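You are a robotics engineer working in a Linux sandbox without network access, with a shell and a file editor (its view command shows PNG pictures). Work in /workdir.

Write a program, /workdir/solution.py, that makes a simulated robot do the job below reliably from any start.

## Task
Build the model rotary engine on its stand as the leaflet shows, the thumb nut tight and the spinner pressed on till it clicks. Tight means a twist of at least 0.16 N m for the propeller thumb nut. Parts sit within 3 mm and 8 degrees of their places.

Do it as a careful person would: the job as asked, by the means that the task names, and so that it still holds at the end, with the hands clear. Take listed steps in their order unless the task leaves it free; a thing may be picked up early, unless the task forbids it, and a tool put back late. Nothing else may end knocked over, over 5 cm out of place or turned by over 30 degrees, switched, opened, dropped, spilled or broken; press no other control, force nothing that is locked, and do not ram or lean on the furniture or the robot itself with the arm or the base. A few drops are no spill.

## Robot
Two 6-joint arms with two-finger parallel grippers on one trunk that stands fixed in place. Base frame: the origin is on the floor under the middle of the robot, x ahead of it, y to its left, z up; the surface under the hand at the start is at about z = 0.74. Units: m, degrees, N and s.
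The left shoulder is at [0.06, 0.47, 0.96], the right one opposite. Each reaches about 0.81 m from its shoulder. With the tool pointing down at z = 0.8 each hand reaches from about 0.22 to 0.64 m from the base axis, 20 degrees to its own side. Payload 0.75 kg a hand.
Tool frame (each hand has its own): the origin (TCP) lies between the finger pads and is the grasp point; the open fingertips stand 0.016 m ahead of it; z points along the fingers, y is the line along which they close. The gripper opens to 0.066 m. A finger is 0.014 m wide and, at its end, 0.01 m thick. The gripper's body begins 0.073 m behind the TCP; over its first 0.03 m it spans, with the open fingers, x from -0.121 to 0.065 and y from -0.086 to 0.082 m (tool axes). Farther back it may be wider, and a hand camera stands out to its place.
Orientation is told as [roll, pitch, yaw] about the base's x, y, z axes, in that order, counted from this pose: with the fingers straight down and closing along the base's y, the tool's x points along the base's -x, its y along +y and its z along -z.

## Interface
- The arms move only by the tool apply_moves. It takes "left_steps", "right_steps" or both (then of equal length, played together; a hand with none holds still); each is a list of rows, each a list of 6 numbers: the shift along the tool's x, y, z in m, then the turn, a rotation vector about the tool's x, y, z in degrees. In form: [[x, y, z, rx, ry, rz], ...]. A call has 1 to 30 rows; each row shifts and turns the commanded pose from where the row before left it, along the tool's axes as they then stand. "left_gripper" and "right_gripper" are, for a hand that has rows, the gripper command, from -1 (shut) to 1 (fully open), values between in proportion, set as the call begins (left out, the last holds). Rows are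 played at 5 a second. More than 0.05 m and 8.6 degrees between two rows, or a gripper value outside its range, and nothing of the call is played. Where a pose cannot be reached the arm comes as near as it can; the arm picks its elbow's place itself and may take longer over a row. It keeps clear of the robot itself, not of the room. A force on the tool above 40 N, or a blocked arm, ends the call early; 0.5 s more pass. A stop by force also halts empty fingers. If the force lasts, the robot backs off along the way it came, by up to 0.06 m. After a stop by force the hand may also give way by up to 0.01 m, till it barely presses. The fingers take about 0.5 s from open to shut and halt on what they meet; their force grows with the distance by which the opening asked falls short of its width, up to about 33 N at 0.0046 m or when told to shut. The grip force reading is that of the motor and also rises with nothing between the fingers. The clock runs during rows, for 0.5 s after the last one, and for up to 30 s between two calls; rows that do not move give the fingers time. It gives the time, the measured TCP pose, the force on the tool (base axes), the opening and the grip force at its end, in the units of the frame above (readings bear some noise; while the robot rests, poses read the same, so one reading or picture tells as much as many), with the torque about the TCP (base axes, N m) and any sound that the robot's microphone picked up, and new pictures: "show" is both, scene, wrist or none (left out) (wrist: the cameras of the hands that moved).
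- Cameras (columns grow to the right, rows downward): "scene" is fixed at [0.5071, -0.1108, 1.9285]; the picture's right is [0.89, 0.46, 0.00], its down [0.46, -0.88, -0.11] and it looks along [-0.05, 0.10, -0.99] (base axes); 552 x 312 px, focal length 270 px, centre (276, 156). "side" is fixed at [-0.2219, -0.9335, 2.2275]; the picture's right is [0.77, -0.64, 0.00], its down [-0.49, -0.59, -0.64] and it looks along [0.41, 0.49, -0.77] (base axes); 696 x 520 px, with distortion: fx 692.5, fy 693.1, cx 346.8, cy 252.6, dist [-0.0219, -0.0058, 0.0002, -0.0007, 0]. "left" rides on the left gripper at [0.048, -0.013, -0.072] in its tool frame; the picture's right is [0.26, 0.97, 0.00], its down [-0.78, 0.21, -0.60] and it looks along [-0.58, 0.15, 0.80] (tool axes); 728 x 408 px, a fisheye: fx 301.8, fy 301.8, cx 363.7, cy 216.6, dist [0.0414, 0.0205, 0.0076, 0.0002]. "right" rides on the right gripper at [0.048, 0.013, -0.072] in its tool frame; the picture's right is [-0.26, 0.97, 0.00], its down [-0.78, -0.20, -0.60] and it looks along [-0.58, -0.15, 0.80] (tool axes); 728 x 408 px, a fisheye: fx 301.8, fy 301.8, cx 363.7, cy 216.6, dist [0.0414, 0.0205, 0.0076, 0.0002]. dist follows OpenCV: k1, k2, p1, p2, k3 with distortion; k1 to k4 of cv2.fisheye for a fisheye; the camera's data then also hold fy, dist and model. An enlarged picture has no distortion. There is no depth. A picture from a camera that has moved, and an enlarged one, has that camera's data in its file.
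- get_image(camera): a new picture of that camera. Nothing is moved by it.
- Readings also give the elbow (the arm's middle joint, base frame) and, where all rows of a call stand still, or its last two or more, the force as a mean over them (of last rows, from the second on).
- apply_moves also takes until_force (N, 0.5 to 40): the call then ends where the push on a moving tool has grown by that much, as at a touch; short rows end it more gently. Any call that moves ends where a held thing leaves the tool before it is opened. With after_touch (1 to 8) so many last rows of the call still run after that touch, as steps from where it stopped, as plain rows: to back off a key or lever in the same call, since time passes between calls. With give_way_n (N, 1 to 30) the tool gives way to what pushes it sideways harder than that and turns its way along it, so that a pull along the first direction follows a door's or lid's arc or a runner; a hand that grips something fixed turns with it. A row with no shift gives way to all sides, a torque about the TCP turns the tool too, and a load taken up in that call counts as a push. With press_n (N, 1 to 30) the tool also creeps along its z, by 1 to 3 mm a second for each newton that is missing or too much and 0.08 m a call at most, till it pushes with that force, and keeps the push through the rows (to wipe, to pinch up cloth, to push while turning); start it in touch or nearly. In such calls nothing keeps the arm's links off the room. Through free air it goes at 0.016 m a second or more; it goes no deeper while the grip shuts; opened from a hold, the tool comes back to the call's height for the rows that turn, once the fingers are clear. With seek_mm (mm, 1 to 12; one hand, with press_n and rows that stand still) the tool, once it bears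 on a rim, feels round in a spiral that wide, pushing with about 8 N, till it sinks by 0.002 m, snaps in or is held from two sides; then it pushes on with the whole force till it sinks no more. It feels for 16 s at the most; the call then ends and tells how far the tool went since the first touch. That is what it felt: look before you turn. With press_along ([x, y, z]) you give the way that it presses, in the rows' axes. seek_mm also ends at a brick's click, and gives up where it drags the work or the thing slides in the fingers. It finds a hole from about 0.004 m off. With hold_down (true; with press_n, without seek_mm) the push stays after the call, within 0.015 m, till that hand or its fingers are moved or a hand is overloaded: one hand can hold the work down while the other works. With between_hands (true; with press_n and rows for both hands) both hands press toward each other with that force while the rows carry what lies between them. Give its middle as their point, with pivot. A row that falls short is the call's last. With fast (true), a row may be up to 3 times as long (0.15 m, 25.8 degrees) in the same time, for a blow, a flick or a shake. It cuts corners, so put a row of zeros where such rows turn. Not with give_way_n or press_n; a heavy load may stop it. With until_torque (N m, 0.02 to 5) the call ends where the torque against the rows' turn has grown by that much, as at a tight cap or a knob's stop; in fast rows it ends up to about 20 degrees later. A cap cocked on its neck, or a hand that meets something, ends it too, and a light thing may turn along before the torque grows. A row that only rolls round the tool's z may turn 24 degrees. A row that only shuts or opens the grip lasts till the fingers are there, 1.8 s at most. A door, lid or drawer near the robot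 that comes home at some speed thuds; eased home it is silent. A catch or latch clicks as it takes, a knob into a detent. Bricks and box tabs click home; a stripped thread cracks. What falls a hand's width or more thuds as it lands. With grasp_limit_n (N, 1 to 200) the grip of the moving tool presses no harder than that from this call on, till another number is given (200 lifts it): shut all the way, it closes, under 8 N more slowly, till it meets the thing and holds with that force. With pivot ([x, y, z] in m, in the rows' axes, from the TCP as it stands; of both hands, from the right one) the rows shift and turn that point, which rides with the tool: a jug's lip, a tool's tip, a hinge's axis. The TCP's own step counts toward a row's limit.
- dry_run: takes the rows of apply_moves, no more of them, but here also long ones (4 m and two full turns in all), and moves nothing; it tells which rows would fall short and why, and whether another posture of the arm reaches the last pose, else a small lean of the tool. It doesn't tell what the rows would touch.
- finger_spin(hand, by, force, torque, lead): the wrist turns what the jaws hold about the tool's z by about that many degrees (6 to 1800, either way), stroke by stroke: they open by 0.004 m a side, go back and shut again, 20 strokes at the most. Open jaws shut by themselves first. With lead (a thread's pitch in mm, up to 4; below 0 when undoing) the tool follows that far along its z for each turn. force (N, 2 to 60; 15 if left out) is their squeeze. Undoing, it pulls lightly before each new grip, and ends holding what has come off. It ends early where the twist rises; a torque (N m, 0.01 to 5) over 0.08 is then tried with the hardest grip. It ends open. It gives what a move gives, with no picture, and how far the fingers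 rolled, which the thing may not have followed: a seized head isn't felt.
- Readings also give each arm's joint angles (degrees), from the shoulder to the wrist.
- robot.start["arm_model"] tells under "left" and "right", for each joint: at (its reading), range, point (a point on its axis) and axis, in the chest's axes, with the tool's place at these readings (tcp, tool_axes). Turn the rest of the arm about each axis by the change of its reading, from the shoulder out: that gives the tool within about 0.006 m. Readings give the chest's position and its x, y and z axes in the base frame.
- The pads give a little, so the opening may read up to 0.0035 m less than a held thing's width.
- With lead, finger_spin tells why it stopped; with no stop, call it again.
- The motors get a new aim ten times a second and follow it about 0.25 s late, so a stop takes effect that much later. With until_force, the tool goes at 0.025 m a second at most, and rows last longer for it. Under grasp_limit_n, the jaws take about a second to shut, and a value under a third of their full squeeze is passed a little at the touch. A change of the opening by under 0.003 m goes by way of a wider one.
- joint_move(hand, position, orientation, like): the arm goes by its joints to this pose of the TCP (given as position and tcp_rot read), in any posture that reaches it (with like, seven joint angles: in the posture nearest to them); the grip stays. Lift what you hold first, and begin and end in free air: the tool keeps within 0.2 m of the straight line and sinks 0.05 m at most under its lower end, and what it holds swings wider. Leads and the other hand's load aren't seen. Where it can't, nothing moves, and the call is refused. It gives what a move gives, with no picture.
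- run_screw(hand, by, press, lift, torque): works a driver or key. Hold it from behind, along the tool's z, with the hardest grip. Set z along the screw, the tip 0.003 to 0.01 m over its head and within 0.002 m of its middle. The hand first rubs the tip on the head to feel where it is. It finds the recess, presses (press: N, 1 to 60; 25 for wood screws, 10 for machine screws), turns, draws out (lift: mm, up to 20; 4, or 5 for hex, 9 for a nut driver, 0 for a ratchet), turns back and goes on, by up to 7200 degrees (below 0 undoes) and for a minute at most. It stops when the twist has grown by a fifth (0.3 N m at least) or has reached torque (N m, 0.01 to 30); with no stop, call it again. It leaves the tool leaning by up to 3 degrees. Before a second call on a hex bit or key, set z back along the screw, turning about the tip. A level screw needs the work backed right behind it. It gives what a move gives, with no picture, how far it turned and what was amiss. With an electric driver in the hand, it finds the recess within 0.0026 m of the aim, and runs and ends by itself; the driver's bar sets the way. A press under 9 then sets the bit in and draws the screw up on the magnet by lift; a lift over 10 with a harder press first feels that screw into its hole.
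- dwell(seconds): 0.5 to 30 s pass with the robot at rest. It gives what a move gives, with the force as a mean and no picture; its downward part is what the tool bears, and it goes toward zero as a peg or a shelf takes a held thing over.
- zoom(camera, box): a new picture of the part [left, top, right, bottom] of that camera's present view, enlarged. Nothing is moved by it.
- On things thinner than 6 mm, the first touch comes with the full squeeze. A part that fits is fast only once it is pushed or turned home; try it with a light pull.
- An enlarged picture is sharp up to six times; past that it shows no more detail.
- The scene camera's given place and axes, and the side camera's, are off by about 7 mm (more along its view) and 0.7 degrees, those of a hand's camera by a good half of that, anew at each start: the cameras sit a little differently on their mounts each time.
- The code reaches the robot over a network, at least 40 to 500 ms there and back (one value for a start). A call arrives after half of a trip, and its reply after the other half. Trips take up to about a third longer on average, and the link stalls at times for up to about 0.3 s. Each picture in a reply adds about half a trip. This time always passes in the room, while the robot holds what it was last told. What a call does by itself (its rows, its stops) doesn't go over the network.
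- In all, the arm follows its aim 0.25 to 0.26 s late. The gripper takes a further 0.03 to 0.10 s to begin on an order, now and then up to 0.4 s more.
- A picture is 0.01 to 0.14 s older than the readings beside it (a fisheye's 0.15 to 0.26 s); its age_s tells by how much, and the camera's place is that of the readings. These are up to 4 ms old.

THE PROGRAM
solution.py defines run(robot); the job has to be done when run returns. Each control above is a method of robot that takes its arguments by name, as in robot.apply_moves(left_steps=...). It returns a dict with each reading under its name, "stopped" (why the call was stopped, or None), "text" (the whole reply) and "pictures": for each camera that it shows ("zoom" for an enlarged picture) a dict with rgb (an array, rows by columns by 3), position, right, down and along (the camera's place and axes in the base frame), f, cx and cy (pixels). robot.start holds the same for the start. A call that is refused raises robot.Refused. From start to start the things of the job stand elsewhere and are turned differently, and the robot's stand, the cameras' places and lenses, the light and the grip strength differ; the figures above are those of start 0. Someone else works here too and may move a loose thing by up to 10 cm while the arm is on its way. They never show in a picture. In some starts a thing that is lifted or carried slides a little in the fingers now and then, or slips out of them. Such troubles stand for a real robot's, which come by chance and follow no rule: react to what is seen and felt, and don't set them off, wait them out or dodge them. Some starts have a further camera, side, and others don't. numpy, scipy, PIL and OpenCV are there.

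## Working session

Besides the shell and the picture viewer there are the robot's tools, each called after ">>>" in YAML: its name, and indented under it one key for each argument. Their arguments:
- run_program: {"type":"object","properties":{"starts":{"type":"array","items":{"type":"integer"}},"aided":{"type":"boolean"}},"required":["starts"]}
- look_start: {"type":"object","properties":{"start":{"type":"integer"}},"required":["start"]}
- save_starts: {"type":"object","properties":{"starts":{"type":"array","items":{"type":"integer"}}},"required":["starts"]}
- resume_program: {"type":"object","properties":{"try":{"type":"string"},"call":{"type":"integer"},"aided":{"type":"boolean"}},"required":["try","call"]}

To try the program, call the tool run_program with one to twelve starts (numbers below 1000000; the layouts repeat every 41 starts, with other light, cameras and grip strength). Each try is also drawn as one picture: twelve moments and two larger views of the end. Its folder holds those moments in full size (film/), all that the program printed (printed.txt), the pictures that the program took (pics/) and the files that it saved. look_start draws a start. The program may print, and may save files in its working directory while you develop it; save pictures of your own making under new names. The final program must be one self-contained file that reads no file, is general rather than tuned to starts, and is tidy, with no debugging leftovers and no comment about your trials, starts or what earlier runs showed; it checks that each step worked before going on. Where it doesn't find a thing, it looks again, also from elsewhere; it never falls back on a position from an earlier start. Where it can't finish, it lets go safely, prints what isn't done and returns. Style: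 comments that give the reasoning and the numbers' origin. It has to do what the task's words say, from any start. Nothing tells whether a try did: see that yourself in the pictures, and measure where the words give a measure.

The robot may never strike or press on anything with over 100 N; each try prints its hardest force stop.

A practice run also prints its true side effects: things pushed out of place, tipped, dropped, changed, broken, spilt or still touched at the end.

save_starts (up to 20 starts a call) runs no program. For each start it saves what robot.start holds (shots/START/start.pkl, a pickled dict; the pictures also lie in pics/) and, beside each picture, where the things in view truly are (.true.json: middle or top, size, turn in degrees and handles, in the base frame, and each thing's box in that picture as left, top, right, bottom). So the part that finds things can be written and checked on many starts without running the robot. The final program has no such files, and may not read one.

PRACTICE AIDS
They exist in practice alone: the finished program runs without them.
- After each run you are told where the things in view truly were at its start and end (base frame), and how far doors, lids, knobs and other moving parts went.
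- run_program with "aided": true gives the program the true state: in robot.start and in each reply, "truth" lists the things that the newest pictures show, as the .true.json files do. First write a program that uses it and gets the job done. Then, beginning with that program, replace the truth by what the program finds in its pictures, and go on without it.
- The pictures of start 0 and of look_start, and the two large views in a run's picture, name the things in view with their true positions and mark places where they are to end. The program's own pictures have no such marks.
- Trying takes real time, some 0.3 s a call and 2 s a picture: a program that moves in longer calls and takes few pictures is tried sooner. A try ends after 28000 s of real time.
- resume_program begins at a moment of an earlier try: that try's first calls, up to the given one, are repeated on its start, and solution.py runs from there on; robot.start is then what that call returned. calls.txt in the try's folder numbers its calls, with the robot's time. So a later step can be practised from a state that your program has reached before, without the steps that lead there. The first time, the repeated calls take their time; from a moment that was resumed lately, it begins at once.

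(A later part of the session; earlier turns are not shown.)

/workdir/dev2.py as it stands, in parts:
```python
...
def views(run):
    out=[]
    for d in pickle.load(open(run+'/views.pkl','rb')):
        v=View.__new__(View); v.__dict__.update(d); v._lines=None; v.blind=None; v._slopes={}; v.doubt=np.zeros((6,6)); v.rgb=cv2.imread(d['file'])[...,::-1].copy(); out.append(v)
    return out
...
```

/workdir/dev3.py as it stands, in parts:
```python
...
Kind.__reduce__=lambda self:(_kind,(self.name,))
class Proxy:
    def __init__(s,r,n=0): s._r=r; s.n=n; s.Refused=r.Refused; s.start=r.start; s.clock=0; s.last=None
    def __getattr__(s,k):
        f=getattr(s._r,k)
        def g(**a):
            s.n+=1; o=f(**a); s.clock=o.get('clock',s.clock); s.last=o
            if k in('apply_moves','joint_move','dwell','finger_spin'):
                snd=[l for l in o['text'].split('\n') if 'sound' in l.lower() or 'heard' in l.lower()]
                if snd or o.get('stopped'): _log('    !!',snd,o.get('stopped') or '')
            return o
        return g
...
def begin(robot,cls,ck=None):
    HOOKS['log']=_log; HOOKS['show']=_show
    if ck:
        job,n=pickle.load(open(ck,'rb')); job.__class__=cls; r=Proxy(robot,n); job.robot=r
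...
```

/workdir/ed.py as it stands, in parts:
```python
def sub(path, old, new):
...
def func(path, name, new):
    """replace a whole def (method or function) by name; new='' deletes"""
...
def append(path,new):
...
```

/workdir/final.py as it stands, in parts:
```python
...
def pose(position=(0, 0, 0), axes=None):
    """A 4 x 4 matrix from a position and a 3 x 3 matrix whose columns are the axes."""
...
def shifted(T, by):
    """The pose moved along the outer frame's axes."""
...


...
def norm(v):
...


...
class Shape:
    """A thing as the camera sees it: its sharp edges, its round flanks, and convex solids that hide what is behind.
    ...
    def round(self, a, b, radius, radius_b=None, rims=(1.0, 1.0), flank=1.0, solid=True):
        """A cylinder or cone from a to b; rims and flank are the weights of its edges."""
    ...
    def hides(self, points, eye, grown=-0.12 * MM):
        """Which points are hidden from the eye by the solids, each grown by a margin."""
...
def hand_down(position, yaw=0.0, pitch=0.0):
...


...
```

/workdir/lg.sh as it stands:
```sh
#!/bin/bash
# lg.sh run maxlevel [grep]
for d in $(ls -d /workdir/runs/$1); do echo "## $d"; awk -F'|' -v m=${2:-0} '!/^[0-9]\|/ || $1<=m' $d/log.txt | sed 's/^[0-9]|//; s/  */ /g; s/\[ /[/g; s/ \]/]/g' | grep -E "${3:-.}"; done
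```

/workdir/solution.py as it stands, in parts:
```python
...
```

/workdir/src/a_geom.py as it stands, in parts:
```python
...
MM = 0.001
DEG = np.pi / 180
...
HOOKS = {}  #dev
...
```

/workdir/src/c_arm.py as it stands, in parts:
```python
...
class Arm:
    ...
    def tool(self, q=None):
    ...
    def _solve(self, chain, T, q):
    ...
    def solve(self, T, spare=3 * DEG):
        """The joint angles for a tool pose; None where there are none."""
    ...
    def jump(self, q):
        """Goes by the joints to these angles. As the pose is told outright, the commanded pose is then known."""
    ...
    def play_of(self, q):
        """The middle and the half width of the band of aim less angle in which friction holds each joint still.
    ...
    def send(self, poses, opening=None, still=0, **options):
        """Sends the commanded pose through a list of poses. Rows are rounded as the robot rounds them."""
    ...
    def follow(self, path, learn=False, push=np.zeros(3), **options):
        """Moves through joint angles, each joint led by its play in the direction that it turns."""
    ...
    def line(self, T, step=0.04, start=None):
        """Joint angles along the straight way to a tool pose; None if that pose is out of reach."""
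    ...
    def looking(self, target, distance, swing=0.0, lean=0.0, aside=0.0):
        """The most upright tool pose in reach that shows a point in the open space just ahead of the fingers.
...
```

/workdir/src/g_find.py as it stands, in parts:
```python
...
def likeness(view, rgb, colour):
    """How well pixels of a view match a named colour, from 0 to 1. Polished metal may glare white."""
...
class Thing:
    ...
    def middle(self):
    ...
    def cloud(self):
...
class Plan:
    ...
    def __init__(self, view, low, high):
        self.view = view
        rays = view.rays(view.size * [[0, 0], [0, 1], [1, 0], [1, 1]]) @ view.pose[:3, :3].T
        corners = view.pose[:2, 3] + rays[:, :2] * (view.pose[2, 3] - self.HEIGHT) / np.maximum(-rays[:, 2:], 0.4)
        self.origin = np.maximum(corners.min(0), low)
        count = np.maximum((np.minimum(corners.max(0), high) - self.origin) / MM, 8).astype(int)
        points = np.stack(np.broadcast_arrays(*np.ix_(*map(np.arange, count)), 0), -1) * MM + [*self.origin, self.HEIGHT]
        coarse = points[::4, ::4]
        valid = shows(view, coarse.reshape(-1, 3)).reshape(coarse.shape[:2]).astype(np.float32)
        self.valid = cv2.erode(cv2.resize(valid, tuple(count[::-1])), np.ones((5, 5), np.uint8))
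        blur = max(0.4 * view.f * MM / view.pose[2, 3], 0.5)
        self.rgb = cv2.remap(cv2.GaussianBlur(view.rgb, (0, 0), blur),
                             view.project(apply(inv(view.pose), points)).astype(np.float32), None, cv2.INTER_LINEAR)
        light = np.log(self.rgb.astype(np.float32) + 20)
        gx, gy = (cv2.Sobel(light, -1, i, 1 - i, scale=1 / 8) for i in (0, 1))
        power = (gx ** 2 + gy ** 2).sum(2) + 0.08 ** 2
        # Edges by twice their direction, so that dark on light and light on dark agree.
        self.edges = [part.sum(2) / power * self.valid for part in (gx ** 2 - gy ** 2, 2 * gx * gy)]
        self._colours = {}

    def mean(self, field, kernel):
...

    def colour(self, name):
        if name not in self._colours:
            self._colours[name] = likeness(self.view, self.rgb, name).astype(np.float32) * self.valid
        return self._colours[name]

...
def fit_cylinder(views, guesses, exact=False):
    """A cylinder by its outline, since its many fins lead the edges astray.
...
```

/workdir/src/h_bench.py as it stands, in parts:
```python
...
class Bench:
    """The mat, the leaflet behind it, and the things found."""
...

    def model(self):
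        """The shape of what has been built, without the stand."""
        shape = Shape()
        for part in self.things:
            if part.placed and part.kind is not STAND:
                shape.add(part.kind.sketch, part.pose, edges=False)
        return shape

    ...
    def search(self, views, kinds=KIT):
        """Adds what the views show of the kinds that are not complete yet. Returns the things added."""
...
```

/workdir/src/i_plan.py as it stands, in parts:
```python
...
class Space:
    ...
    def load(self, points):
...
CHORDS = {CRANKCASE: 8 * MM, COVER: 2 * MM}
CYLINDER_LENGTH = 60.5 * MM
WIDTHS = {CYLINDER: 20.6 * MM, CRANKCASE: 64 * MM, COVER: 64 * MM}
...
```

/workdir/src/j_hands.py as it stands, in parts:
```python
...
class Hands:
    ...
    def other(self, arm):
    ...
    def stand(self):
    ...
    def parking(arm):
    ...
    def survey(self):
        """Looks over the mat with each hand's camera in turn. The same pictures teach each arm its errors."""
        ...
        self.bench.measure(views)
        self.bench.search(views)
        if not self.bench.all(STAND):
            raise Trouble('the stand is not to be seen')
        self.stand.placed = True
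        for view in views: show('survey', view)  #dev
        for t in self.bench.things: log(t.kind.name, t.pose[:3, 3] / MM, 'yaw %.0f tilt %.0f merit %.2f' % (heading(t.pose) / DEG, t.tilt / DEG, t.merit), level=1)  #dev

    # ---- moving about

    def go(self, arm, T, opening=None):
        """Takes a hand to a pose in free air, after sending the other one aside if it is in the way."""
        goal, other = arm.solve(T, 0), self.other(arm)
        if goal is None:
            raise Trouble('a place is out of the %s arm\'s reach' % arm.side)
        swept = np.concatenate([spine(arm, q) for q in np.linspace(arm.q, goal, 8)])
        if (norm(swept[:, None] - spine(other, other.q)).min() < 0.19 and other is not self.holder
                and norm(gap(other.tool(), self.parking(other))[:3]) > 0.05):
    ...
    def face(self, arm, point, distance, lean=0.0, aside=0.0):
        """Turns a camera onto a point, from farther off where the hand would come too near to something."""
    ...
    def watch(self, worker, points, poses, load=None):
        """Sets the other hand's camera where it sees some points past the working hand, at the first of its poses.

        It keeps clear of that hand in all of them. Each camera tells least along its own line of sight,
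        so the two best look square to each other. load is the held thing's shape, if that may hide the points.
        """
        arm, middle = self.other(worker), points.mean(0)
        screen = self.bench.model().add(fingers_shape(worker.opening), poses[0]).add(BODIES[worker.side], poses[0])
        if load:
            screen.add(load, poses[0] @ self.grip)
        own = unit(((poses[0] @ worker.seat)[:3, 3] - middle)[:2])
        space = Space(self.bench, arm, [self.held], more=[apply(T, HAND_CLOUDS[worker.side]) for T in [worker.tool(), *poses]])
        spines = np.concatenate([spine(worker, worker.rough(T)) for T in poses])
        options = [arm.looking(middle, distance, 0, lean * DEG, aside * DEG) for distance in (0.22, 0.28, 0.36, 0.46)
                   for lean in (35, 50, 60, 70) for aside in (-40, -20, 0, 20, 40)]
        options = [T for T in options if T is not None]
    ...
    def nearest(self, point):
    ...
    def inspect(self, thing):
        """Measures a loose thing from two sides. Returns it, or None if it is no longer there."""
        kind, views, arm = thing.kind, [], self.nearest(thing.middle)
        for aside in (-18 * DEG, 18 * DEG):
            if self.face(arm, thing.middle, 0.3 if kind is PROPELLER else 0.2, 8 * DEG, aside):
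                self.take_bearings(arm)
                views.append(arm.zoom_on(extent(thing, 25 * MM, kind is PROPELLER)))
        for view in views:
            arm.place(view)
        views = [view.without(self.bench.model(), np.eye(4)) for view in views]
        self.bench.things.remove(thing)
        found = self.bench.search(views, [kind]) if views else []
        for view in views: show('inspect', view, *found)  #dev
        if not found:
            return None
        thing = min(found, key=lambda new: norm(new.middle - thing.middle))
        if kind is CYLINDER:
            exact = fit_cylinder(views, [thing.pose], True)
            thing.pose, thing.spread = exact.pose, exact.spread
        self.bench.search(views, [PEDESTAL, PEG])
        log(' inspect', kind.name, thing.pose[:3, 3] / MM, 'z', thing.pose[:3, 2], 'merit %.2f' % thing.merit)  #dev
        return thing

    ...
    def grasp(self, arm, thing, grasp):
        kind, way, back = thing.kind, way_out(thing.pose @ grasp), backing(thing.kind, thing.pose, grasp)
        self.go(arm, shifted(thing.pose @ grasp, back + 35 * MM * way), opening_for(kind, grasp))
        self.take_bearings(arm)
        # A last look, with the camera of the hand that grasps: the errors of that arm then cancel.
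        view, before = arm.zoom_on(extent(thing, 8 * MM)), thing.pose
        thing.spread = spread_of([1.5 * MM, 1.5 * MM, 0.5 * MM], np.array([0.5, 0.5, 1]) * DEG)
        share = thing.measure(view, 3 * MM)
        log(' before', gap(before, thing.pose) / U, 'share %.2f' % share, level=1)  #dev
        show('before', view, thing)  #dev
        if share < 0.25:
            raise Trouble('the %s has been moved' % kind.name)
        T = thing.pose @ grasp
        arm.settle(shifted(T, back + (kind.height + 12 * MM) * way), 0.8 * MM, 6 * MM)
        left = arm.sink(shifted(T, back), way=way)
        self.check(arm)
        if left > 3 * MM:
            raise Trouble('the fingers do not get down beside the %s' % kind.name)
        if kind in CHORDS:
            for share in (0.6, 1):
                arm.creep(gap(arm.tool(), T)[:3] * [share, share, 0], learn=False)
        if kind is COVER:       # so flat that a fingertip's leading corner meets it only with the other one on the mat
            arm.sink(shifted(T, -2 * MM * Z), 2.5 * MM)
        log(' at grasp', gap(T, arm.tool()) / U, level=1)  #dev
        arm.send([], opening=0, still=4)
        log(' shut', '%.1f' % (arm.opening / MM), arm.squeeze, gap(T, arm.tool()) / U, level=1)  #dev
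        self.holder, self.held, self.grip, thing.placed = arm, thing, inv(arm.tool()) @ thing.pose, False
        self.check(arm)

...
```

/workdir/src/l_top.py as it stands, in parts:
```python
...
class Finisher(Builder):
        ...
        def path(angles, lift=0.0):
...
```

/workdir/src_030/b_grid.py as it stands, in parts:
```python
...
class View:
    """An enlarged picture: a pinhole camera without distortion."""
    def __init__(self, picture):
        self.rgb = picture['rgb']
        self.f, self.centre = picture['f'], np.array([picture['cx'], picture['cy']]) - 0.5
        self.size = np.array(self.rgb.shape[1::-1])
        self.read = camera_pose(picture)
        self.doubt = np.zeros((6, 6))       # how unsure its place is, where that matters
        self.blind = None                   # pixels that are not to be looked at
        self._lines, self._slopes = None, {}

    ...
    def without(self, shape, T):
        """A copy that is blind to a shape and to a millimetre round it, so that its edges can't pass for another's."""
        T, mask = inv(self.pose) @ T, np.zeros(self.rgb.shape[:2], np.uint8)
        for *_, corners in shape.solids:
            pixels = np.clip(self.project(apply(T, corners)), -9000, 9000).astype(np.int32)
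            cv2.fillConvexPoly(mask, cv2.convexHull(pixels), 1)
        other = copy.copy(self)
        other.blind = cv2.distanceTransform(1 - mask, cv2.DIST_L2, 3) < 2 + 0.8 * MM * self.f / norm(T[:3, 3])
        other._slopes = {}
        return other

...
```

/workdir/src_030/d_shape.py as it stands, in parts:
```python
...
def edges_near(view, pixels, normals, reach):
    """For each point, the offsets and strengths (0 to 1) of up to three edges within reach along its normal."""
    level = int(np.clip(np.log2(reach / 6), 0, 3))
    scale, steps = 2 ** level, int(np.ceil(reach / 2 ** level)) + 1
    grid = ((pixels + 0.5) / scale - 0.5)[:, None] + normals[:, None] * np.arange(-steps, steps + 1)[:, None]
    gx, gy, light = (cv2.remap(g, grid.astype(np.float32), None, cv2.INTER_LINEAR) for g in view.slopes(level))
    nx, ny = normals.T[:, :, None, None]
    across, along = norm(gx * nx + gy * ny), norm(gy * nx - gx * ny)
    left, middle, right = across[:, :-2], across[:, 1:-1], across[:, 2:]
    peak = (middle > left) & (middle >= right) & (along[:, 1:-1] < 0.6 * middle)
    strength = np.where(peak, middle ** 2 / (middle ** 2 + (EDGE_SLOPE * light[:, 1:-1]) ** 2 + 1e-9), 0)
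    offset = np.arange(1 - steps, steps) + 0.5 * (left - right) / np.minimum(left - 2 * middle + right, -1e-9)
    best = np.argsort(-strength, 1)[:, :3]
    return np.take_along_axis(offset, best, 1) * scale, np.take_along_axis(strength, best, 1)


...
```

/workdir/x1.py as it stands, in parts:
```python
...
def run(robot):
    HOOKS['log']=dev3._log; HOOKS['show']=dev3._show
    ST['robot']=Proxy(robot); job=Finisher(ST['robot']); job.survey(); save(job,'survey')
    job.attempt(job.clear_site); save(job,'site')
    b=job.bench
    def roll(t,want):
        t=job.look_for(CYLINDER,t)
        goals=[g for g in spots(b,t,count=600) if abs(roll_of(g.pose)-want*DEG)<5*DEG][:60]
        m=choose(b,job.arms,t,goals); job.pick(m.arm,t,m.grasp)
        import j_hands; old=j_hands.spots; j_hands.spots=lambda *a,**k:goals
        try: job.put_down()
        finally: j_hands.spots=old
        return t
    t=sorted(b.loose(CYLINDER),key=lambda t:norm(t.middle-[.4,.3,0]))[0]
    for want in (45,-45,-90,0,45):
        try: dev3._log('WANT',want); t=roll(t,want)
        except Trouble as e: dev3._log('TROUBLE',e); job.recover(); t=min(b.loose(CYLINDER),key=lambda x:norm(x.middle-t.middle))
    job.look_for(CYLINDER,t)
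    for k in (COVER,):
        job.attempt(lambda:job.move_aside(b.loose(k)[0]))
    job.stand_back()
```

```bash
cd /workdir && python3 - <<'E'
from ed import *
sub('i_plan','CYLINDER_LENGTH = 60.5 * MM','CYLINDER_LENGTH = 53.5 * MM      # from the flange to the head; the spark plug gives no hold')
sub('j_hands','if left > 3 * MM:','if left > (5 if kind is CYLINDER else 3) * MM:')
sub('h_bench','''    def model(self):
        """The shape of what has been built, without the stand."""
        shape = Shape()
        for part in self.things:
            if part.placed and part.kind is not STAND:''','''    def model(self, without=None):
        """The shape of the stand and of what has been built on it."""
        shape = Shape()
        for part in self.things:
            if part.placed and part is not without:''')
sub('j_hands','screen = self.bench.model().add(','screen = self.bench.model(self.stand).add(')
sub('b_grid','self._lines, self._slopes = None, {}','self._lines = None')
sub('b_grid','        other._slopes = {}\n','')
func('b_grid','slopes','''    @functools.lru_cache(maxsize=8)
    def slopes(self, level):
        """Each colour's slope along columns and rows, and the brightness, in the picture halved so many times."""
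        small = cv2.resize(self.rgb.astype(np.float32), None, fx=0.5 ** level, fy=0.5 ** level, interpolation=cv2.INTER_AREA)
        small = cv2.GaussianBlur(small, (0, 0), 0.7 if level else 1.0)
        slopes = [cv2.Sobel(small, -1, i, 1 - i, scale=1 / 8) for i in (1, 0)]
        for slope in slopes if self.blind is not None else ():
            slope[cv2.resize(self.blind.astype(np.uint8), small.shape[1::-1], interpolation=cv2.INTER_NEAREST) > 0] = 0
        return *slopes, small.mean(2) + 40
''')
E
sed -n 40,60p src/b_grid.py; cat > t26.py <<'E'
import sys,time,resource; sys.path.insert(0,'/workdir')
from dev3 import *
HOOKS['log']=lambda *a,**k:0
if len(sys.argv)>1: cv2.setNumThreads(1)
run='runs/031_start451'
job,n=pickle.load(open(run+'/ck_survey.pkl','rb'))
L=pickle.load(open(run+'/views.pkl','rb'))
def view(i):
    d=L[i]; v=View.__new__(View); v.__dict__.update(d); v._lines=None; v.blind=None; v.doubt=np.zeros((6,6)); v.rgb=cv2.imread(d['file'])[...,::-1].copy(); return v
V=[view(i) for i,d in enumerate(L) if d['tag']=='survey']
t,w=time.process_time(),time.time()
b=Bench(job.bench.middle,job.arms); b.search(V)
print(len(b.things),time.process_time()-t,time.time()-w,resource.getrusage(0).ru_maxrss//1024)
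b.all(STAND)[0].placed=True
for pair in((32,33),(40,41)):
    b.things=[t for t in b.things if not(t.kind is CYLINDER and norm(t.middle[:2]-[.598,.027])<.03)]
    vs=[view(i).without(b.model(),np.eye(4)) for i in pair]
    f=b.search(vs,[CYLINDER])
    for t in f: e=fit_cylinder(vs,[t.pose],True); print(t.pose[:3,3]/MM,t.merit,e.pose[:3,3]/MM,e.pose[:3,2])
E
python3 t26.py; OPENBLAS_NUM_THREADS=1 python3 t26.py 1; env | grep -i thread; python3 -c "import threadpoolctl"
```

```text
        other = copy.copy(self)
        other.blind = cv2.distanceTransform(1 - mask, cv2.DIST_L2, 3) < 2 + 0.8 * MM * self.f / norm(T[:3, 3])
        return other

    @functools.lru_cache(maxsize=8)
    def slopes(self, level):
        """Each colour's slope along columns and rows, and the brightness, in the picture halved so many times."""
        small = cv2.resize(self.rgb.astype(np.float32), None, fx=0.5 ** level, fy=0.5 ** level, interpolation=cv2.INTER_AREA)
        small = cv2.GaussianBlur(small, (0, 0), 0.7 if level else 1.0)
        slopes = [cv2.Sobel(small, -1, i, 1 - i, scale=1 / 8) for i in (1, 0)]
        for slope in slopes if self.blind is not None else ():
            slope[cv2.resize(self.blind.astype(np.uint8), small.shape[1::-1], interpolation=cv2.INTER_NEAREST) > 0] = 0
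        return *slopes, small.mean(2) + 40

    def grid_lines(self, distance):
        """Points on the mat's pale lines, each as its ray and the normal of the plane through the line."""
        if self._lines is None:
            # Work at a scale where a line (under 1 mm wide) is about two pixels wide.
            shrink = min(1.0, 2400 * distance / self.f)
            small = cv2.resize(self.rgb, None, fx=shrink, fy=shrink, interpolation=cv2.INTER_AREA)
            light = np.log(cv2.GaussianBlur(small.astype(np.float32).mean(2), (0, 0), 1.3) + 8)
26 51.736976924 51.83465337753296 372
[597.59  53.42  10.5 ] 0.57591355 [597.4   53.84  11.46] [ 0.01 -0.03  1.  ]
[602.19  -8.15  10.5 ] 0.5518833 [602.22  -4.8    4.65] [-0.58 -0.22  0.79]
26 52.114430001 52.48487091064453 374
[597.59  53.42  10.5 ] 0.57591355 [597.4   53.84  11.46] [ 0.01 -0.03  1.  ]
[602.19  -8.15  10.5 ] 0.5518833 [602.22  -4.8    4.65] [-0.58 -0.22  0.79]Traceback (most recent call last):
  File "<string>", line 1, in <module>
    import threadpoolctl
ModuleNotFoundError: No module named 'threadpoolctl'
```

```bash
cd /workdir && python3 - <<'E'
from ed import *
sub('g_find',"        self._colours = {}\n","")
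func('g_find','colour','''    def colour(self, name):
        return likeness(self.view, self.rgb, name).astype(np.float32) * self.valid
''')
sub('j_hands','''        kind, views, arm = thing.kind, [], self.nearest(thing.middle)
        for aside in (-18 * DEG, 18 * DEG):
            if self.face(arm, thing.middle, 0.3 if kind is PROPELLER else 0.2, 8 * DEG, aside):
''','''        kind, views, arm, model, before = thing.kind, [], self.nearest(thing.middle), self.bench.model(), thing
        distance = 0.3 if kind is PROPELLER else 0.2

        @functools.cache
        def hidden(aside):      # by the model
            T = arm.looking(thing.middle, distance, 0, 8 * DEG, aside * DEG)
            return 1 if T is None else model.hides(thing.cloud()[::9], (T @ arm.seat)[:3, 3], 3 * MM).mean()

        for aside in min(((-18, 18), (-30, 0), (0, 30), (-45, -18), (18, 45)), key=lambda pair: round(5 * sum(map(hidden, pair)))):
            if self.face(arm, thing.middle, distance, 8 * DEG, aside * DEG):
''')
sub('j_hands','views = [view.without(self.bench.model(), np.eye(4)) for view in views]','views = [view.without(model, np.eye(4)) for view in views]')
sub('j_hands','exact = fit_cylinder(views, [thing.pose], True)','exact = fit_cylinder(views, [thing.pose] + [before.pose] * int(norm(before.middle - thing.middle) < 15 * MM), True)')
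sub('l_top','''        job.survey()
''','''        job.survey_twice()
''')
sub('j_hands','''    # ---- moving about
''','''    def survey_twice(self):
        """A look round that fails is begun anew, once, with the arms' errors forgotten."""
        try:
            self.survey()
        except Trouble:
            for arm in self.arms:
                arm.errors, arm.sightings, arm.calibrated = 0 * arm.errors, [], False
            self.survey()

    # ---- moving about
''')
E
python3 t26.py; ./lg.sh '030*412' 1 'checkpoint survey' ; grep -n "def wall\|LIMIT" dev3.py
```

```text
26 56.735598722999995 57.2881555557251 301
[597.59  53.42  10.5 ] 0.57591355 [597.4   53.84  11.46] [ 0.01 -0.03  1.  ]
[602.19  -8.15  10.5 ] 0.5518833 [602.22  -4.8    4.65] [-0.58 -0.22  0.79]
## /workdir/runs/030_start412
42|71 == checkpoint survey 42 cpu 62 rss 427
```

```bash
cd /workdir && python3 - <<'E'
from ed import *
sub('b_grid','maxsize=8','maxsize=10')
sub('b_grid','        return *slopes, small.mean(2) + 40\n','''        return [np.int16(64 * field) for field in (*slopes, small.mean(2) + 40)]      # only their ratios count

    def slopes_at(self, level, grid):
        return [cv2.remap(field, grid.astype(np.float32), None, cv2.INTER_LINEAR).astype(np.float32) for field in self.slopes(level)]
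''')
s=open('src/d_shape.py').read()
o='(cv2.remap(g, grid.astype(np.float32), None, cv2.INTER_LINEAR) for g in view.slopes(level))'
print(s.count(o)); open('src/d_shape.py','w').write(s.replace(o,'view.slopes_at(level, grid)'))
E
grep -n "slopes" src/*.py | grep -v b_grid; python3 t26.py
python3 - <<'E'
s=open('/workdir/dev3.py').read()
s=s.replace("            s.n+=1; o=f(**a)","            if time.time()-T0>LIMIT[0]: raise TimeUp()\n            s.n+=1; o=f(**a)")
s=s.replace("class Proxy:","T0=time.time(); LIMIT=[125*60]\nclass TimeUp(Exception): pass\nclass Proxy:")
open('/workdir/dev3.py','w').write(s)
E
```

```text
2
src/d_shape.py:169:    gx, gy, light = view.slopes_at(level, grid)
src/d_shape.py:233:    gx, gy, light = view.slopes_at(level, grid)
26 53.826238714 53.75069284439087 276
[597.59  53.42  10.5 ] 0.57591355 [597.4   53.84  11.46] [ 0.01 -0.03  1.  ]
[602.19  -8.15  10.5 ] 0.5518833 [602.34  -5.08   4.27] [-0.57 -0.22  0.79]
```

```bash
cd /workdir && for d in runs/030_*; do grep -h TROUBLE $d/log.txt; done | sed 's/.*TROUBLE//' | sort | uniq -c | sort -rn; for d in runs/030_*; do echo $d; awk '/STEP/{c=($0~/cylinder/)} c&&/ entry /' $d/log.txt | sed 's/^[0-9]*|//; s/  */ /g' | cut -c1-100 | awk '{s=$0; sub(/.*seen \[ ?/,"",s); split(s,a," "); printf "%s%s", (a[3]<-2.2?".":"F"), ""} END{print ""}'; done
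```

```text
     17  no hand can take the cylinder as it lies
     17  no grasp brings the cylinder to its place
      6  the spinner has been moved
      4  the fingers do not get down beside the cylinder
      4  no hand can take the crankcase cover as it lies
      2  the cylinder has shifted too far in the fingers
      2  the crankcase cover slipped out of the fingers
      1  there is no free way for the left hand
      1  the washer is nowhere to be seen
      1  the propeller slipped out of the fingers
      1  the mounting ring slipped out of the fingers
      1  the left arm was stopped: stopped in row 1 (left hand): the force on the tool passed its limit at 41 N (the readings are from after the stop); the commanded pose is now the measured one
      1  the intake pipe ring and the stand do not show together
      1  the cylinder slipped out of the fingers
      1  the cylinder is nowhere to be seen
      1  the cylinder has been moved
      1  the cylinder does not find its way in
runs/030_start410
F...
runs/030_start411
.F.FFF.
runs/030_start412
F.FFFFF..F.F.FF..F..
runs/030_start415
.
runs/030_start423
...FF....FF..
runs/030_start427
...FFFFFF...F..F.
runs/030_start432
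....F.
runs/030_start449
........FF.
```

```bash
cd /workdir && for s in 411 412 423 427 449; do echo $s; awk '/STEP/{c=($0~/cylinder/)} c&&/ entry |TROUBLE|  watch/' runs/030_start$s/log.txt | grep -v "no grasp\|no hand" | sed 's/^[0-9]*|//; s/  */ /g' | cut -c1-110; done
```

```text
411
434|646 TROUBLE the fingers do not get down beside the cylinder
466|703 TROUBLE the cylinder has been moved
502|765 TROUBLE the fingers do not get down beside the cylinder
583|904 watch [-0.85 -0.41 0.32] 0.22 own [-0.56 0.83] hidden 0.00
618|943 entry [ -1.08 0.67 -11.61] seen [ -0.97 0.63 -11.55 0.16 1.17 -0.32]
899|1477 watch [-0.4 0.86 0.32] 0.28 own [-0.78 -0.62] hidden 0.00
939|1522 entry [ 2.72 1.57 -0.35] seen [ 2.55 1.46 -0.59 2.57 -2.23 -0.13]
980|1569 entry [-0.11 0.46 -5.29] seen [-0.42 0.12 -5.08 1.56 -1.14 0.32]
1252|2131 watch [-0.86 0.39 0.32] 0.22 own [-0.67 -0.74] hidden 0.00
1295|2182 entry [ 1.59 1.52 -1.49] seen [ 1.4 1.52 -2.05 0.75 -0.5 -0.04]
1341|2231 entry [1.57 1.19 1.25] seen [1.13 0.82 1.85 2.63 0.59 0.42]
1372|2264 entry [ 1.98 1.26 -0.62] seen [ 2.04 1.31 -0.62 0.89 -0.48 -0.61]
1405|2299 entry [ 0.9 0.04 -17.11] seen [ -0.08 -0.63 -15.63 4.15 -0.26 0.41]
412
298|427 TROUBLE the left arm was stopped: stopped in row 1 (left hand): the force on the tool passed its limit
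325|465 TROUBLE there is no free way for the left hand
1183|1759 TROUBLE the fingers do not get down beside the cylinder
1493|2259 watch [-0.96 -0.09 0.26] 0.22 own [-0.23 0.97] hidden 0.00
1533|2298 entry [ 0.64 -0.43 -2.42] seen [ 0.74 -0.51 -1.8 -2.02 -2.6 -0.39]
1561|2324 entry [-0.41 0.08 -5.4 ] seen [-0.13 0.34 -5.03 -0.37 0.27 0.21]
1867|2850 watch [-0.4 0.86 0.32] 0.28 own [-0.8 -0.59] hidden 0.00
1906|2889 entry [ 1.03 0.52 -1.46] seen [ 0.91 0.48 -0.84 -0. -0.18 -0.26]
1948|2926 entry [ 0.81 2.32 -0.98] seen [ 0.61 1.88 -0.02 1.11 0.59 0.37]
1988|2962 entry [ 0.47 0.36 -1.24] seen [ 0.06 0.12 -1.21 -0.13 -0.29 0.44]
2029|2998 entry [ 0.35 -0.19 -1.62] seen [ 0.11 -0.33 -0.87 0.14 -0.11 0.27]
2071|3036 entry [ 2.24 0.73 -0.8 ] seen [ 2.06 0.67 -0.15 0.87 0.22 -0.7 ]
2103|3064 entry [ 0.03 -1.14 -3.4 ] seen [-0.29 -1.22 -3.2 -0.11 0.14 -0.03]
2331|3458 watch [-0.61 0.62 0.5 ] 0.22 own [-0.71 -0.7 ] hidden 0.00
2368|3492 entry [-0.46 -0.33 -3.59] seen [-1.02 -0.58 -2.67 0.6 0.99 0.59]
2453|3619 watch [-0.96 0.09 0.26] 0.28 own [ 0.32 -0.95] hidden 0.00
2497|3665 entry [2.98 0.76 0.28] seen [ 3.08 0.73 0.88 0.47 -0.46 -0.05]
2532|3704 entry [-0.43 -0.49 -3.69] seen [-0.58 -0.51 -3.92 0.27 -0.2 -0.35]
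2613|3822 watch [-0.58 0.64 0.5 ] 0.28 own [-0.75 -0.67] hidden 0.00
2655|3860 entry [ 0.47 0.47 -0.33] seen [ 0.37 0.46 -0.03 0.1 -0.4 0.21]
2693|3894 entry [ 0.46 0.02 -3.62] seen [ 0.39 0.04 -3.82 0.04 0.04 -0.41]
2732|3949 watch [-0.96 -0.13 0.26] 0.36 own [-0.54 0.84] hidden 0.00
2771|3994 entry [-0.98 1.35 -4.78] seen [-1.55 1.09 -0.79 1.24 -5.8 -0. ]
2801|4029 entry [-2.45 -1.07 -3.71] seen [-2.72 -1.17 1.49 1.12 -6.48 -0.35]
2802|4031 TROUBLE the cylinder has shifted too far in the fingers
2862|4115 watch [ 0.02 -0.96 0.26] 0.28 own [-0.95 -0.32] hidden 0.00
2895|4146 entry [-1.08 0.18 -4.63] seen [-1.03 0.24 -4.09 -0.13 -0.25 0.14]
2932|4205 watch [-0.3 -0.9 0.32] 0.28 own [-0.93 0.38] hidden 0.00
2963|4236 entry [-0.99 -0.59 -3.61] seen [-0.99 -0.59 -3.34 -1.81 -1.16 0.02]
3003|4288 watch [ 0.03 -0.96 0.26] 0.22 own [0.79 0.61] hidden 0.00
3037|4320 entry [ 0.35 -0.05 -2.56] seen [ 0.31 -0.28 -1.87 -1.7 -1.42 -0.05]
3075|4360 entry [-0.09 -0.16 -5.37] seen [-0.03 -0.15 -4.24 -1.45 -1.83 -0.14]
3121|4431 watch [-0.96 -0.12 0.26] 0.28 own [0.5 0.87] hidden 0.00
3156|4467 entry [-0.8 0.38 -7.41] seen [-0.78 0.34 -6.5 0.2 0.31 -0.53]
423
460|652 watch [-0.88 -0.34 0.32] 0.22 own [-0.58 0.81] hidden 0.00
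495|688 entry [ 0.35 0.19 -13.05] seen [ -0.15 0.39 -12.24 -0.32 0.57 -1.03]
532|751 watch [-0.4 -0.86 0.32] 0.22 own [-0.75 0.66] hidden 0.00
579|799 entry [-0.25 0.5 -3.98] seen [-0.19 0.64 -3.47 -0.26 1.02 -0.82]
1337|2197 watch [-0.43 0.84 0.32] 0.22 own [-0.93 -0.38] hidden 0.00
1380|2242 entry [ 0.2 -0. -3.7] seen [ 0. -0.08 -3.62 -0.21 0.34 0.29]
1506|2469 watch [-0.87 -0.38 0.32] 0.36 own [-0.4 0.92] hidden 0.00
1552|2517 entry [ 2.92 -2. 2.42] seen [ 3.01 -2.31 2.6 -1.41 -2.24 -0.21]
1594|2556 entry [ 1.21 -0.29 2.25] seen [ 1.26 -0.53 2.21 -2.43 -1.83 -0.06]
1629|2588 entry [-0.32 0.17 -3.15] seen [-0.39 0.08 -2.86 -0.88 -0.78 -0.14]
1827|2970 watch [-0.37 -0.8 0.47] 0.36 own [-0.84 0.54] hidden 0.00
1857|3002 entry [ -0.84 0.42 -11.08] seen [ -1.23 0.51 -10.98 0.03 -0.77 0.61]
1902|3067 watch [-0.05 -0.96 0.26] 0.28 own [-0.96 0.26] hidden 0.00
1945|3109 entry [ 0.62 -1.25 -3.88] seen [ 0.62 -1.14 -3.43 0.19 0.02 0. ]
2029|3237 watch [-0.4 0.86 0.32] 0.28 own [-0.73 -0.68] hidden 0.00
2065|3275 entry [ 0.12 -0.44 -3.84] seen [-0.05 -0.48 -3.59 -0.16 0.6 -0.71]
2108|3337 watch [-0.36 -0.87 0.32] 0.28 own [-0.93 0.37] hidden 0.00
2148|3380 entry [ 0.11 -0.62 -2.26] seen [ -0.93 0.07 4.06 -7.85 -11.03 -0.4 ]
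2169|3404 entry [-0.83 0.64 -8. ] seen [ -3.71 2.71 -0.71 -13.15 -21.79 0.22]
2170|3409 TROUBLE the cylinder has shifted too far in the fingers
2357|3729 watch [-0.86 -0.4 0.32] 0.28 own [-0.51 0.86] hidden 0.00
2394|3768 entry [ -0.7 0.63 -15.19] seen [ -0.7 0.66 -14.98 -1.77 -3.06 -0.49]
2446|3844 watch [-0.86 -0.4 0.32] 0.28 own [-0.47 0.88] hidden 0.00
2478|3879 entry [-0.94 0.57 -7.92] seen [-0.91 0.51 -7.82 0.23 0.55 -0.72]
427
708|1093 watch [-0.12 -0.96 0.26] 0.28 own [-0.99 0.16] hidden 0.00
747|1132 entry [-0.17 -0.01 -5.03] seen [-0.47 0.04 -5.01 -0.73 -0.92 -0.19]
1368|2117 watch [-0.41 0.85 0.32] 0.28 own [-0.77 -0.64] hidden 0.00
1423|2170 entry [ -0.33 -0.46 -11.97] seen [ -0.82 -0.73 -11.66 1.08 -0.92 0.48]
1504|2325 TROUBLE the fingers do not get down beside the cylinder
1633|2544 watch [-0.87 0.37 0.32] 0.22 own [-0.55 -0.84] hidden 0.00
1670|2579 entry [-0.22 -0.66 -8.79] seen [-0.32 -0.72 -8.63 -0.29 1.28 0.36]
1916|3014 watch [-0.88 -0.35 0.32] 0.28 own [-0.22 0.98] hidden 0.00
1952|3049 entry [ 1.58 -0.54 1.7 ] seen [ 1.04 -0.4 2.56 -0.77 1.57 0.24]
1988|3093 entry [ 2.06 -1.51 6.72] seen [ 1.38 -1.57 4.87 0.07 -0.26 -0.39]
2027|3128 entry [ 1.88 -0.93 3.39] seen [ 1.95 -1.06 3.31 1. 1.33 -0.09]
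2061|3159 entry [ 1.01 -0.52 3.03] seen [ 0.89 -0.47 2.85 -0.39 -0.23 -0.02]
2098|3192 entry [ 1.82 -1.22 5.08] seen [ 1.64 -1.13 3.94 -0.31 -0.03 -0.3 ]
2140|3230 entry [ 0.74 -0.26 -0.98] seen [ 0.69 -0.12 -1.06 -0.23 -0.54 -0.46]
2141|3232 TROUBLE the cylinder does not find its way in
2202|3330 watch [-0.88 -0.35 0.32] 0.36 own [-0.3 0.95] hidden 0.00
2231|3359 entry [ 0.35 0.5 -6.72] seen [ 0.42 0.45 -6.72 0.77 2. 0.01]
2270|3427 watch [-0.96 0.07 0.26] 0.28 own [-0.11 -0.99] hidden 0.00
2304|3465 entry [-0.08 0.52 -7.91] seen [-0.27 0.25 -8.33 -0.27 0.37 0.35]
2387|3583 watch [-0.6 0.63 0.5 ] 0.28 own [-0.72 -0.69] hidden 0.00
2426|3621 entry [ 0.64 1.01 -3.62] seen [ 0.67 1.01 -3.84 -0.17 0.4 -0.44]
2514|3749 watch [-0.37 0.87 0.32] 0.28 own [-0.71 -0.71] hidden 0.00
2550|3784 entry [-1.57 -0.23 -5.51] seen [-1.84 -0.36 -1.37 1.67 -5.06 0.26]
2583|3814 entry [-0.03 0.89 -4.85] seen [-0.03 0.71 -4.47 1.06 -0.96 0.13]
2624|3875 watch [-0.4 -0.86 0.32] 0.28 own [-0.92 0.38] hidden 0.00
2660|3912 entry [-0.28 0.53 -3.26] seen [-0.14 0.82 -2.95 -0.96 -0.64 -0.19]
3414|5009 TROUBLE the cylinder slipped out of the fingers
3536|5208 watch [-0.96 -0.03 0.26] 0.28 own [0.03 1. ] hidden 0.00
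3572|5244 entry [ 3.37 -1.96 2.14] seen [ 3.42 -2.02 2.63 -1.06 -0.9 0.78]
3607|5275 entry [-0.14 0.23 -5.36] seen [-0.04 0.26 -5.1 -1.23 -1.2 0.45]
449
465|686 watch [-0.85 -0.41 0.32] 0.22 own [-0.63 0.77] hidden 0.00
504|727 entry [-0.75 0.26 -6.35] seen [-0.89 0.28 -5.26 -1.06 -1.34 -0.16]
628|926 watch [-0.87 0.36 0.32] 0.22 own [-0.67 -0.74] hidden 0.00
673|972 entry [ 0. -0.59 -9.03] seen [-0.12 -0.73 -8.38 1.94 -1.75 0.14]
759|1126 watch [-0.86 0.39 0.32] 0.22 own [-0.54 -0.84] hidden 0.00
798|1165 entry [ 0.17 -0.64 -9.57] seen [-0.08 -0.8 -8.93 1.17 -0.77 0.28]
881|1321 watch [-0.96 0.09 0.26] 0.28 own [ 0.33 -0.94] hidden 0.00
913|1356 entry [ 0.07 -0.58 -8.56] seen [ 0.02 -0.58 -8.83 -0.06 0.59 -0.3 ]
998|1491 watch [-0.34 0.88 0.32] 0.28 own [-0.76 -0.65] hidden 0.00
1036|1532 entry [-0.69 0. -4.21] seen [-0.78 -0.09 -4.07 1.26 -1.18 0.14]
1075|1594 watch [-0.32 -0.89 0.32] 0.28 own [-0.62 0.79] hidden 0.00
1124|1646 entry [-0.23 0.32 -6.64] seen [-0.23 0.46 -6.56 0.26 -0.51 -0.53]
1165|1711 watch [-0.3 -0.9 0.32] 0.28 own [-0.92 0.38] hidden 0.00
1198|1747 entry [-0.91 -0.28 -5.65] seen [-1.23 -0.17 -5.74 0.76 0.78 -0.06]
1490|2227 watch [-0.83 -0.45 0.32] 0.28 own [-0.59 0.81] hidden 0.00
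1544|2286 entry [ 0.02 0.62 -3.45] seen [ 0. 0.6 -3.09 0.31 -0.62 -0.09]
1631|2427 watch [ 0.01 -0.97 0.26] 0.22 own [0.68 0.74] hidden 0.00
1677|2475 entry [ 1.48 -0.19 -3.12] seen [ 1.66 0.56 3.27 -11.81 1.32 0.03]
1715|2512 entry [ 0.58 -1.17 1.83] seen [ 0.85 -1.31 2.27 -1.72 -1.9 -0.1 ]
1754|2550 entry [-0.26 0.13 -3.47] seen [-0.37 0.3 -3.07 0.31 1.05 0.39]
```

```bash
cd /workdir && ./lg.sh '030*427' 2 'sink|stir|over|entry|choose|grip' | awk -F'|' '($1>=1895 && $1<=1990) || ($1>=2195 && $1<=2235)' | cut -c1-150; ./lg.sh '030*423' 2 'sink|stir|over|entry' | awk -F'|' '($1>=1525 && $1<=1595)' | cut -c1-150
```

```text
1899|2988 choose cylinder left cost 0.5 lean -45 z [-0.13 -0.7 -0.7] tip [29. -4. -4.] at [574. 4. 66.] roll -0 2
1906|2999 sink [1.39 -0.76 19.26 -0.19 -0.34 0.29] 
1907|3000 sink [0.84 -0.71 13.84 -0.26 -0.86 0.47] 
1908|3000 sink [1.01 0.07 7.4 -0.2 -0.86 0.21] 
1909|3001 sink [0.21 -0.27 2.67 0.04 -0.34 0.22] 
1910|3002 sink [0.98 -0.63 2.44 -0.01 -0.51 0.18] 
1911|3003 sink [1.24 -0.58 -0.36 -0.05 -0.58 0.28] 
1915|3007 grip [0.3 0.42 1.42 -3.94 -6.69 0.17] [0.37 0.66 0.66 0.67] opening 19.9 lean -38 [29.3 -4.68 -6.03]
1915|3007 pic 377 grip
1915|3007 choose cylinder left cost 0.1 lean -38 z [-0.12 -0.61 -0.79] tip [29. -5. -6.] at [574. 4. 66.] roll -0 1
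1926|3026 grip [-0.04 0.23 0.07 0.49 1. 0.05] [0.62 0.62] opening 19.6 lean -39 [29.09 -4.94 -6.05]
1926|3026 grip [0.11 -0.03 0.06 -0.27 -0.35 0.25] [0.67 0.67] opening 19.6 lean -38 [29.07 -4.91 -6.08]
1927|3030 over [0.42 0.02 5.88 -0.11 -0.18 0.02] True
1933|3033 grip [-0.07 0.03 -0.09 0.36 0.58 -0.19] [0.64 0.64] opening 19.6 lean -39 [29.07 -4.96 -6.04]
1933|3033 grip [0.09 -0.02 0.12 -0.4 -0.35 0.23] [0.66 0.66] opening 19.6 lean -39 [29.06 -4.93 -6.08]
1933|3033 over [-0.15 0.07 4.78 -0.06 0.1 0.14] True
1934|3036 sink [-0.32 0.37 4.39 0.14 0.29 0.2] 
1935|3037 sink [-0.49 0.16 3.21 0.18 0.3 0.05] 
1936|3038 sink [0.27 -0.52 4.72 0.13 0.3 0.12] 
1937|3038 sink [0.92 -0.97 5.19 0.13 0.31 0.19] 
1938|3039 stir [-0.18 -1.33 6.67 0.32 0.44 0.11] 
1939|3040 stir [0.44 0.71 5.78 0.54 0.75 -0.02] 
1940|3041 stir [1.06 0.38 7.16 0.39 0.68 0.18] 
1941|3042 stir [-0.8 -0.72 5.94 0.43 0.72 0.12] 
1942|3042 stir [0.91 -0.02 6.11 0.25 0.45 0.08] 
1943|3043 stir [1.62 -1.97 9.81 0.16 0.33 0.08] 
1944|3044 stir [0. -1.07 8.02 0.52 0.72 0.16] 
1945|3045 stir [0.24 -0.75 7.94 0.59 0.79 0.01] 
1946|3046 sink [1.16 -1.1 9.41 0.29 0.51 -0.02] 
1947|3046 sink [1.65 -1.41 7.66 -0.12 0.09 0.05] 
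1948|3047 sink [1.47 -0.68 5.77 -0.25 0.09 0.18] 
1949|3048 sink [1.33 -0.4 5.46 -0.36 0.15 0.47] 
1950|3049 sink [1.38 -0.46 5.56 -0.28 0.1 0.44] 
1952|3049 grip [-0.44 0.26 0.78 -0.53 1.52 -0.14] [0.51 0.51 0.51 0.36 0.42 0.36] opening 19.8 lean -40 [29.12 -5.51 -6.42]
1952|3049 entry [1.58 -0.54 1.7] seen [1.04 -0.4 2.56 -0.77 1.57 0.24]
1959|3058 grip [-0.05 0.08 0.01 0.1 0.21 -0.08] [0.5 0.49 0.49 0.36 0.36 0.35] opening 19.8 lean -40 [29.08 -5.56 -6.42]
1959|3058 grip [-0.36 0.17 0.22 0.19 1.62 -0.77] [0.58 0.58 0.58 0.39 0.36 0.52] opening 19.8 lean -42 [29.18 -5.74 -6.26]
1961|3070 over [-0.45 0.19 5.11 -0.34 -0.37 -0.37] True
1966|3072 grip [0.06 0. 0.26 0.26 2.18 -0.54] [0.63 0.63] opening 19.5 lean -44 [29.27 -5.63 -5.79]
1966|3072 grip [0.02 0.01 0.08 -0.39 -0.53 0.06] [0.65 0.65] opening 19.5 lean -43 [29.26 -5.58 -5.85]
1967|3076 over [-0.3 -0.14 4.13 -0.08 -0.29 -0.01] True
1972|3078 grip [-0.07 -0.07 0.04 0.52 1.16 -0.18] [0.62 0.62] opening 19.5 lean -44 [29.36 -5.65 -5.7]
1972|3078 grip [0.07 -0.03 0.13 -0.5 -0.51 0.16] [0.64 0.65] opening 19.5 lean -44 [29.38 -5.59 -5.75]
1972|3078 over [-0.53 0.16 3.56 -0.03 0.37 -0.28] True
1973|3082 sink [0.52 -0.4 5.9 0.04 0.37 -0.61] 
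1974|3082 sink [1.51 0.23 5.74 -0.02 0.37 -0.54] 
1975|3083 stir [2.14 -1.07 12.15 0.15 0.57 -0.13] 
1976|3084 stir [1.11 -1.2 11.11 0.41 0.85 -0.11] 
1977|3085 stir [0.46 0.96 9.14 1. 1.43 -0.43] 
1978|3086 stir [1.45 -0.91 11.12 0.38 0.81 -0.11] 
1979|3086 stir [0.19 -0.34 9.7 0.76 1.13 -0.3] 
1980|3087 stir [2.72 1.23 9.98 0.55 0.92 -0.28] 
1981|3088 stir [0.58 0.37 9.01 0.86 1.17 -0.33] 
1982|3089 stir [0.45 1.77 8.24 1.09 1.57 -0.39] 
1983|3090 sink [0.68 0.66 10.2 0.78 1.25 -0.14] 
1984|3090 sink [2.39 -1.44 10.66 -0.07 0.39 -0.09] 
1988|3093 grip [-0.08 -0.05 -0.41 0.08 -0.72 -0.25] [0.62 0.62] opening 19.5 lean -43 [29.44 -5.45 -5.73]
1988|3093 entry [2.06 -1.51 6.72] seen [1.38 -1.57 4.87 0.07 -0.26 -0.39]
2195|3309 sink [-0.67 0.66 0.65 0.16 0.48 0.22] 
2199|3314 grip [0.08 -0.07 -0.05 -0.24 -0.52 -0.16] [0.67 0.67 0.67 0.66] opening 19.5 lean -46 [28.99 -3.41 -3.27]
2199|3314 pic 417 grip
2199|3314 choose cylinder left cost 1.2 lean -46 z [-0.13 -0.71 -0.69] tip [29. -3. -3.] at [574. 4. 66.] roll -0 1
2212|3341 grip [0.03 0.09 0.09 -0.16 -0.23 0.18] [0.6 0.6] opening 19.5 lean -46 [28.89 -3.48 -3.34]
2212|3341 grip [0.02 -0.01 0.01 -0.2 -0.49 0.03] [0.64 0.64] opening 19.5 lean -45 [28.89 -3.44 -3.37]
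2213|3344 over [0.12 0.08 3.25 -0.1 0.25 0.25] True
2218|3347 grip [0.01 0.01 -0.13 -0.02 0.15 0.02] [0.61 0.61] opening 19.5 lean -45 [28.89 -3.46 -3.4]
2218|3347 grip [0. 0. 0.05 -0.18 -0.2 0.02] [0.63 0.63] opening 19.5 lean -45 [28.89 -3.45 -3.42]
2220|3351 over [0.11 -0.05 2.64 -0.09 0.46 0.49] True
2221|3352 sink [-0.08 -0.32 -0.64 -0. 0.53 0.46] 
2222|3353 stir [0.73 -0.88 1.54 -0.06 0.34 0.56] 
2223|3353 stir [-0.26 -0.01 0.33 0.4 0.84 0.11] 
2224|3354 stir [1.65 -0.73 2.55 0.1 0.25 0.04] 
2225|3355 stir [-1.65 0.33 -1.88 0.24 0.81 0.37] 
2226|3356 stir [-1.28 0.45 -3.18 -0.05 0.52 0.09] 
2227|3357 stir [-0.5 0.05 -3.08 -0.11 0.34 0.1] 
2228|3357 stir [-0.55 0.12 -3.83 -0.07 0.45 0.3] 
2229|3358 stir [0.32 0.5 -3.71 0.03 0.38 0.16] 
2231|3359 grip [-0.09 0.01 -0.02 0.73 1.65 -0.12] [0.63 0.63] opening 19.5 lean -47 [28.91 -3.57 -3.27]
2231|3359 entry [0.35 0.5 -6.72] seen [0.42 0.45 -6.72 0.77 2. 0.01]
2234|3361 grip [-0.01 -0.05 0.12 -0.15 0.21 -0.09] [0.66 0.66] opening 19.5 lean -47 [28.98 -3.53 -3.27]
1535|2504 over [-0.05 -0.36 4.44 -0.14 0.17 -0.25] True
1536|2505 sink [0.38 -0.82 5.13 -0.51 -0.38 -0.41] 
1537|2505 sink [1.29 -0.57 4.34 -1.38 -1.3 -0.28] 
1538|2506 sink [0.22 0.71 1.81 -1.23 -1.46 -0.18] 
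1539|2507 sink [0.13 0.38 1.73 -1.27 -1.64 -0.44] 
1540|2508 sink [0.71 0.23 0.56 -1.33 -1.78 -0.49] 
1541|2509 stir [0.9 0.04 2.67 -1.47 -1.82 -0.42] 
1542|2510 stir [0.66 -0.19 3.21 -1.11 -1.36 -0.46] 
1543|2511 stir [1.8 -0.52 3.69 -1.32 -1.69 -0.43] 
1544|2511 stir [2.84 -0.87 4.86 -1.59 -2.15 -0.06] 
1545|2512 stir [2.47 -0.78 3.79 -1.47 -1.92 -0.56] 
1546|2513 stir [2.13 -0.66 3.39 -1.56 -1.79 -0.42] 
1547|2514 stir [0.75 -0.33 2.74 -0.88 -1.03 -0.4] 
1548|2515 stir [2.41 -0.8 4.25 -1.21 -1.47 -0.55] 
1549|2516 sink [2.97 -0.92 5.98 -1.4 -1.79 -0.29] 
1550|2516 sink [2.82 -1.84 5.8 -1.55 -1.86 -0.24] 
1552|2517 entry [2.92 -2. 2.42] seen [3.01 -2.31 2.6 -1.41 -2.24 -0.21]
1566|2531 over [-0.15 -0.18 3.55 -0.21 0.3 -0.33] True
1579|2544 over [-0.25 0.34 3.04 -0.62 0.04 0.03] True
1580|2545 sink [0.05 -0.2 3.1 -1.4 -0.77 -0.08] 
1581|2546 sink [0.56 -0.31 2.63 -2.06 -1.54 -0.] 
1582|2547 sink [1.25 -0.39 2.47 -2.23 -1.77 -0.04] 
1583|2547 stir [1.42 -0.57 4.49 -2.28 -1.83 -0.01] 
1584|2548 stir [0.68 -0.31 4.22 -2.07 -1.2 0.13] 
1585|2549 stir [1.05 -0.22 4.28 -2.06 -1.51 -0.1] 
1586|2550 stir [0.85 -0.27 4.09 -2.3 -1.68 0.14] 
1587|2551 stir [0.59 -0.18 3.96 -2.5 -1.78 0.26] 
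1588|2552 stir [0.67 -0.55 4.3 -2.31 -1.64 -0.24] 
1589|2553 stir [0.85 0.51 3.98 -2.54 -1.82 0.32] 
1590|2553 stir [1. 0.6 3.93 -2.5 -1.85 0.05] 
1591|2554 sink [0.85 0.08 5.16 -2.61 -1.95 0.09] 
1592|2555 sink [1.17 0.08 5.13 -2.59 -2.1 0.11] 
1594|2556 entry [1.21 -0.29 2.25] seen [1.26 -0.53 2.21 -2.43 -1.83 -0.06]
```

```bash
cd /workdir && cat > x2.py <<'E'
import sys; sys.path.insert(0,'/workdir')
from dev3 import *
@guarded
def run(robot):
    job=begin(robot,Finisher); D=[]
    for arm in job.arms: arm.jump(arm.solve(job.parking(arm)))
    for arm in job.arms:
        s=np.sign(arm.shoulder[1])
        for k,(p,pitch) in enumerate([([0.54,0.04*s,0.2],35),([0.42,0.25*s,0.2],0)][:2 if s>0 else 1]):
            T=hand_down(p,np.arctan2(p[1]-arm.shoulder[1],p[0]-arm.shoulder[0]),pitch*DEG)
            arm.follow(arm.line(shifted(T,Z*0.03)),learn=True,still=2); arm.follow(arm.line(T,0.01),learn=True,still=2)
            for dz in [-1.5]*5+[4]*4+[2.5]*7+[-4]*4+[-2]*12+[0]*2:
                C=shifted(arm.command,Z*dz*MM); arm.aim=arm._solve(arm.chain,C,arm.aim); arm.send([C])
                m,h=arm.play_of(arm.q)
                D.append((arm.side,k,dz,arm.aim.copy(),arm.q.copy(),m-arm.slack,h,arm.slack.copy(),arm.tool()[:3,3],job.robot.last[arm.side+'_wrist_force']))
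        arm.follow(arm.line(job.parking(arm)))
    pickle.dump(D,open('D.pkl','wb'))
E
cp x2.py solution.py
```

```text
(no output)
```

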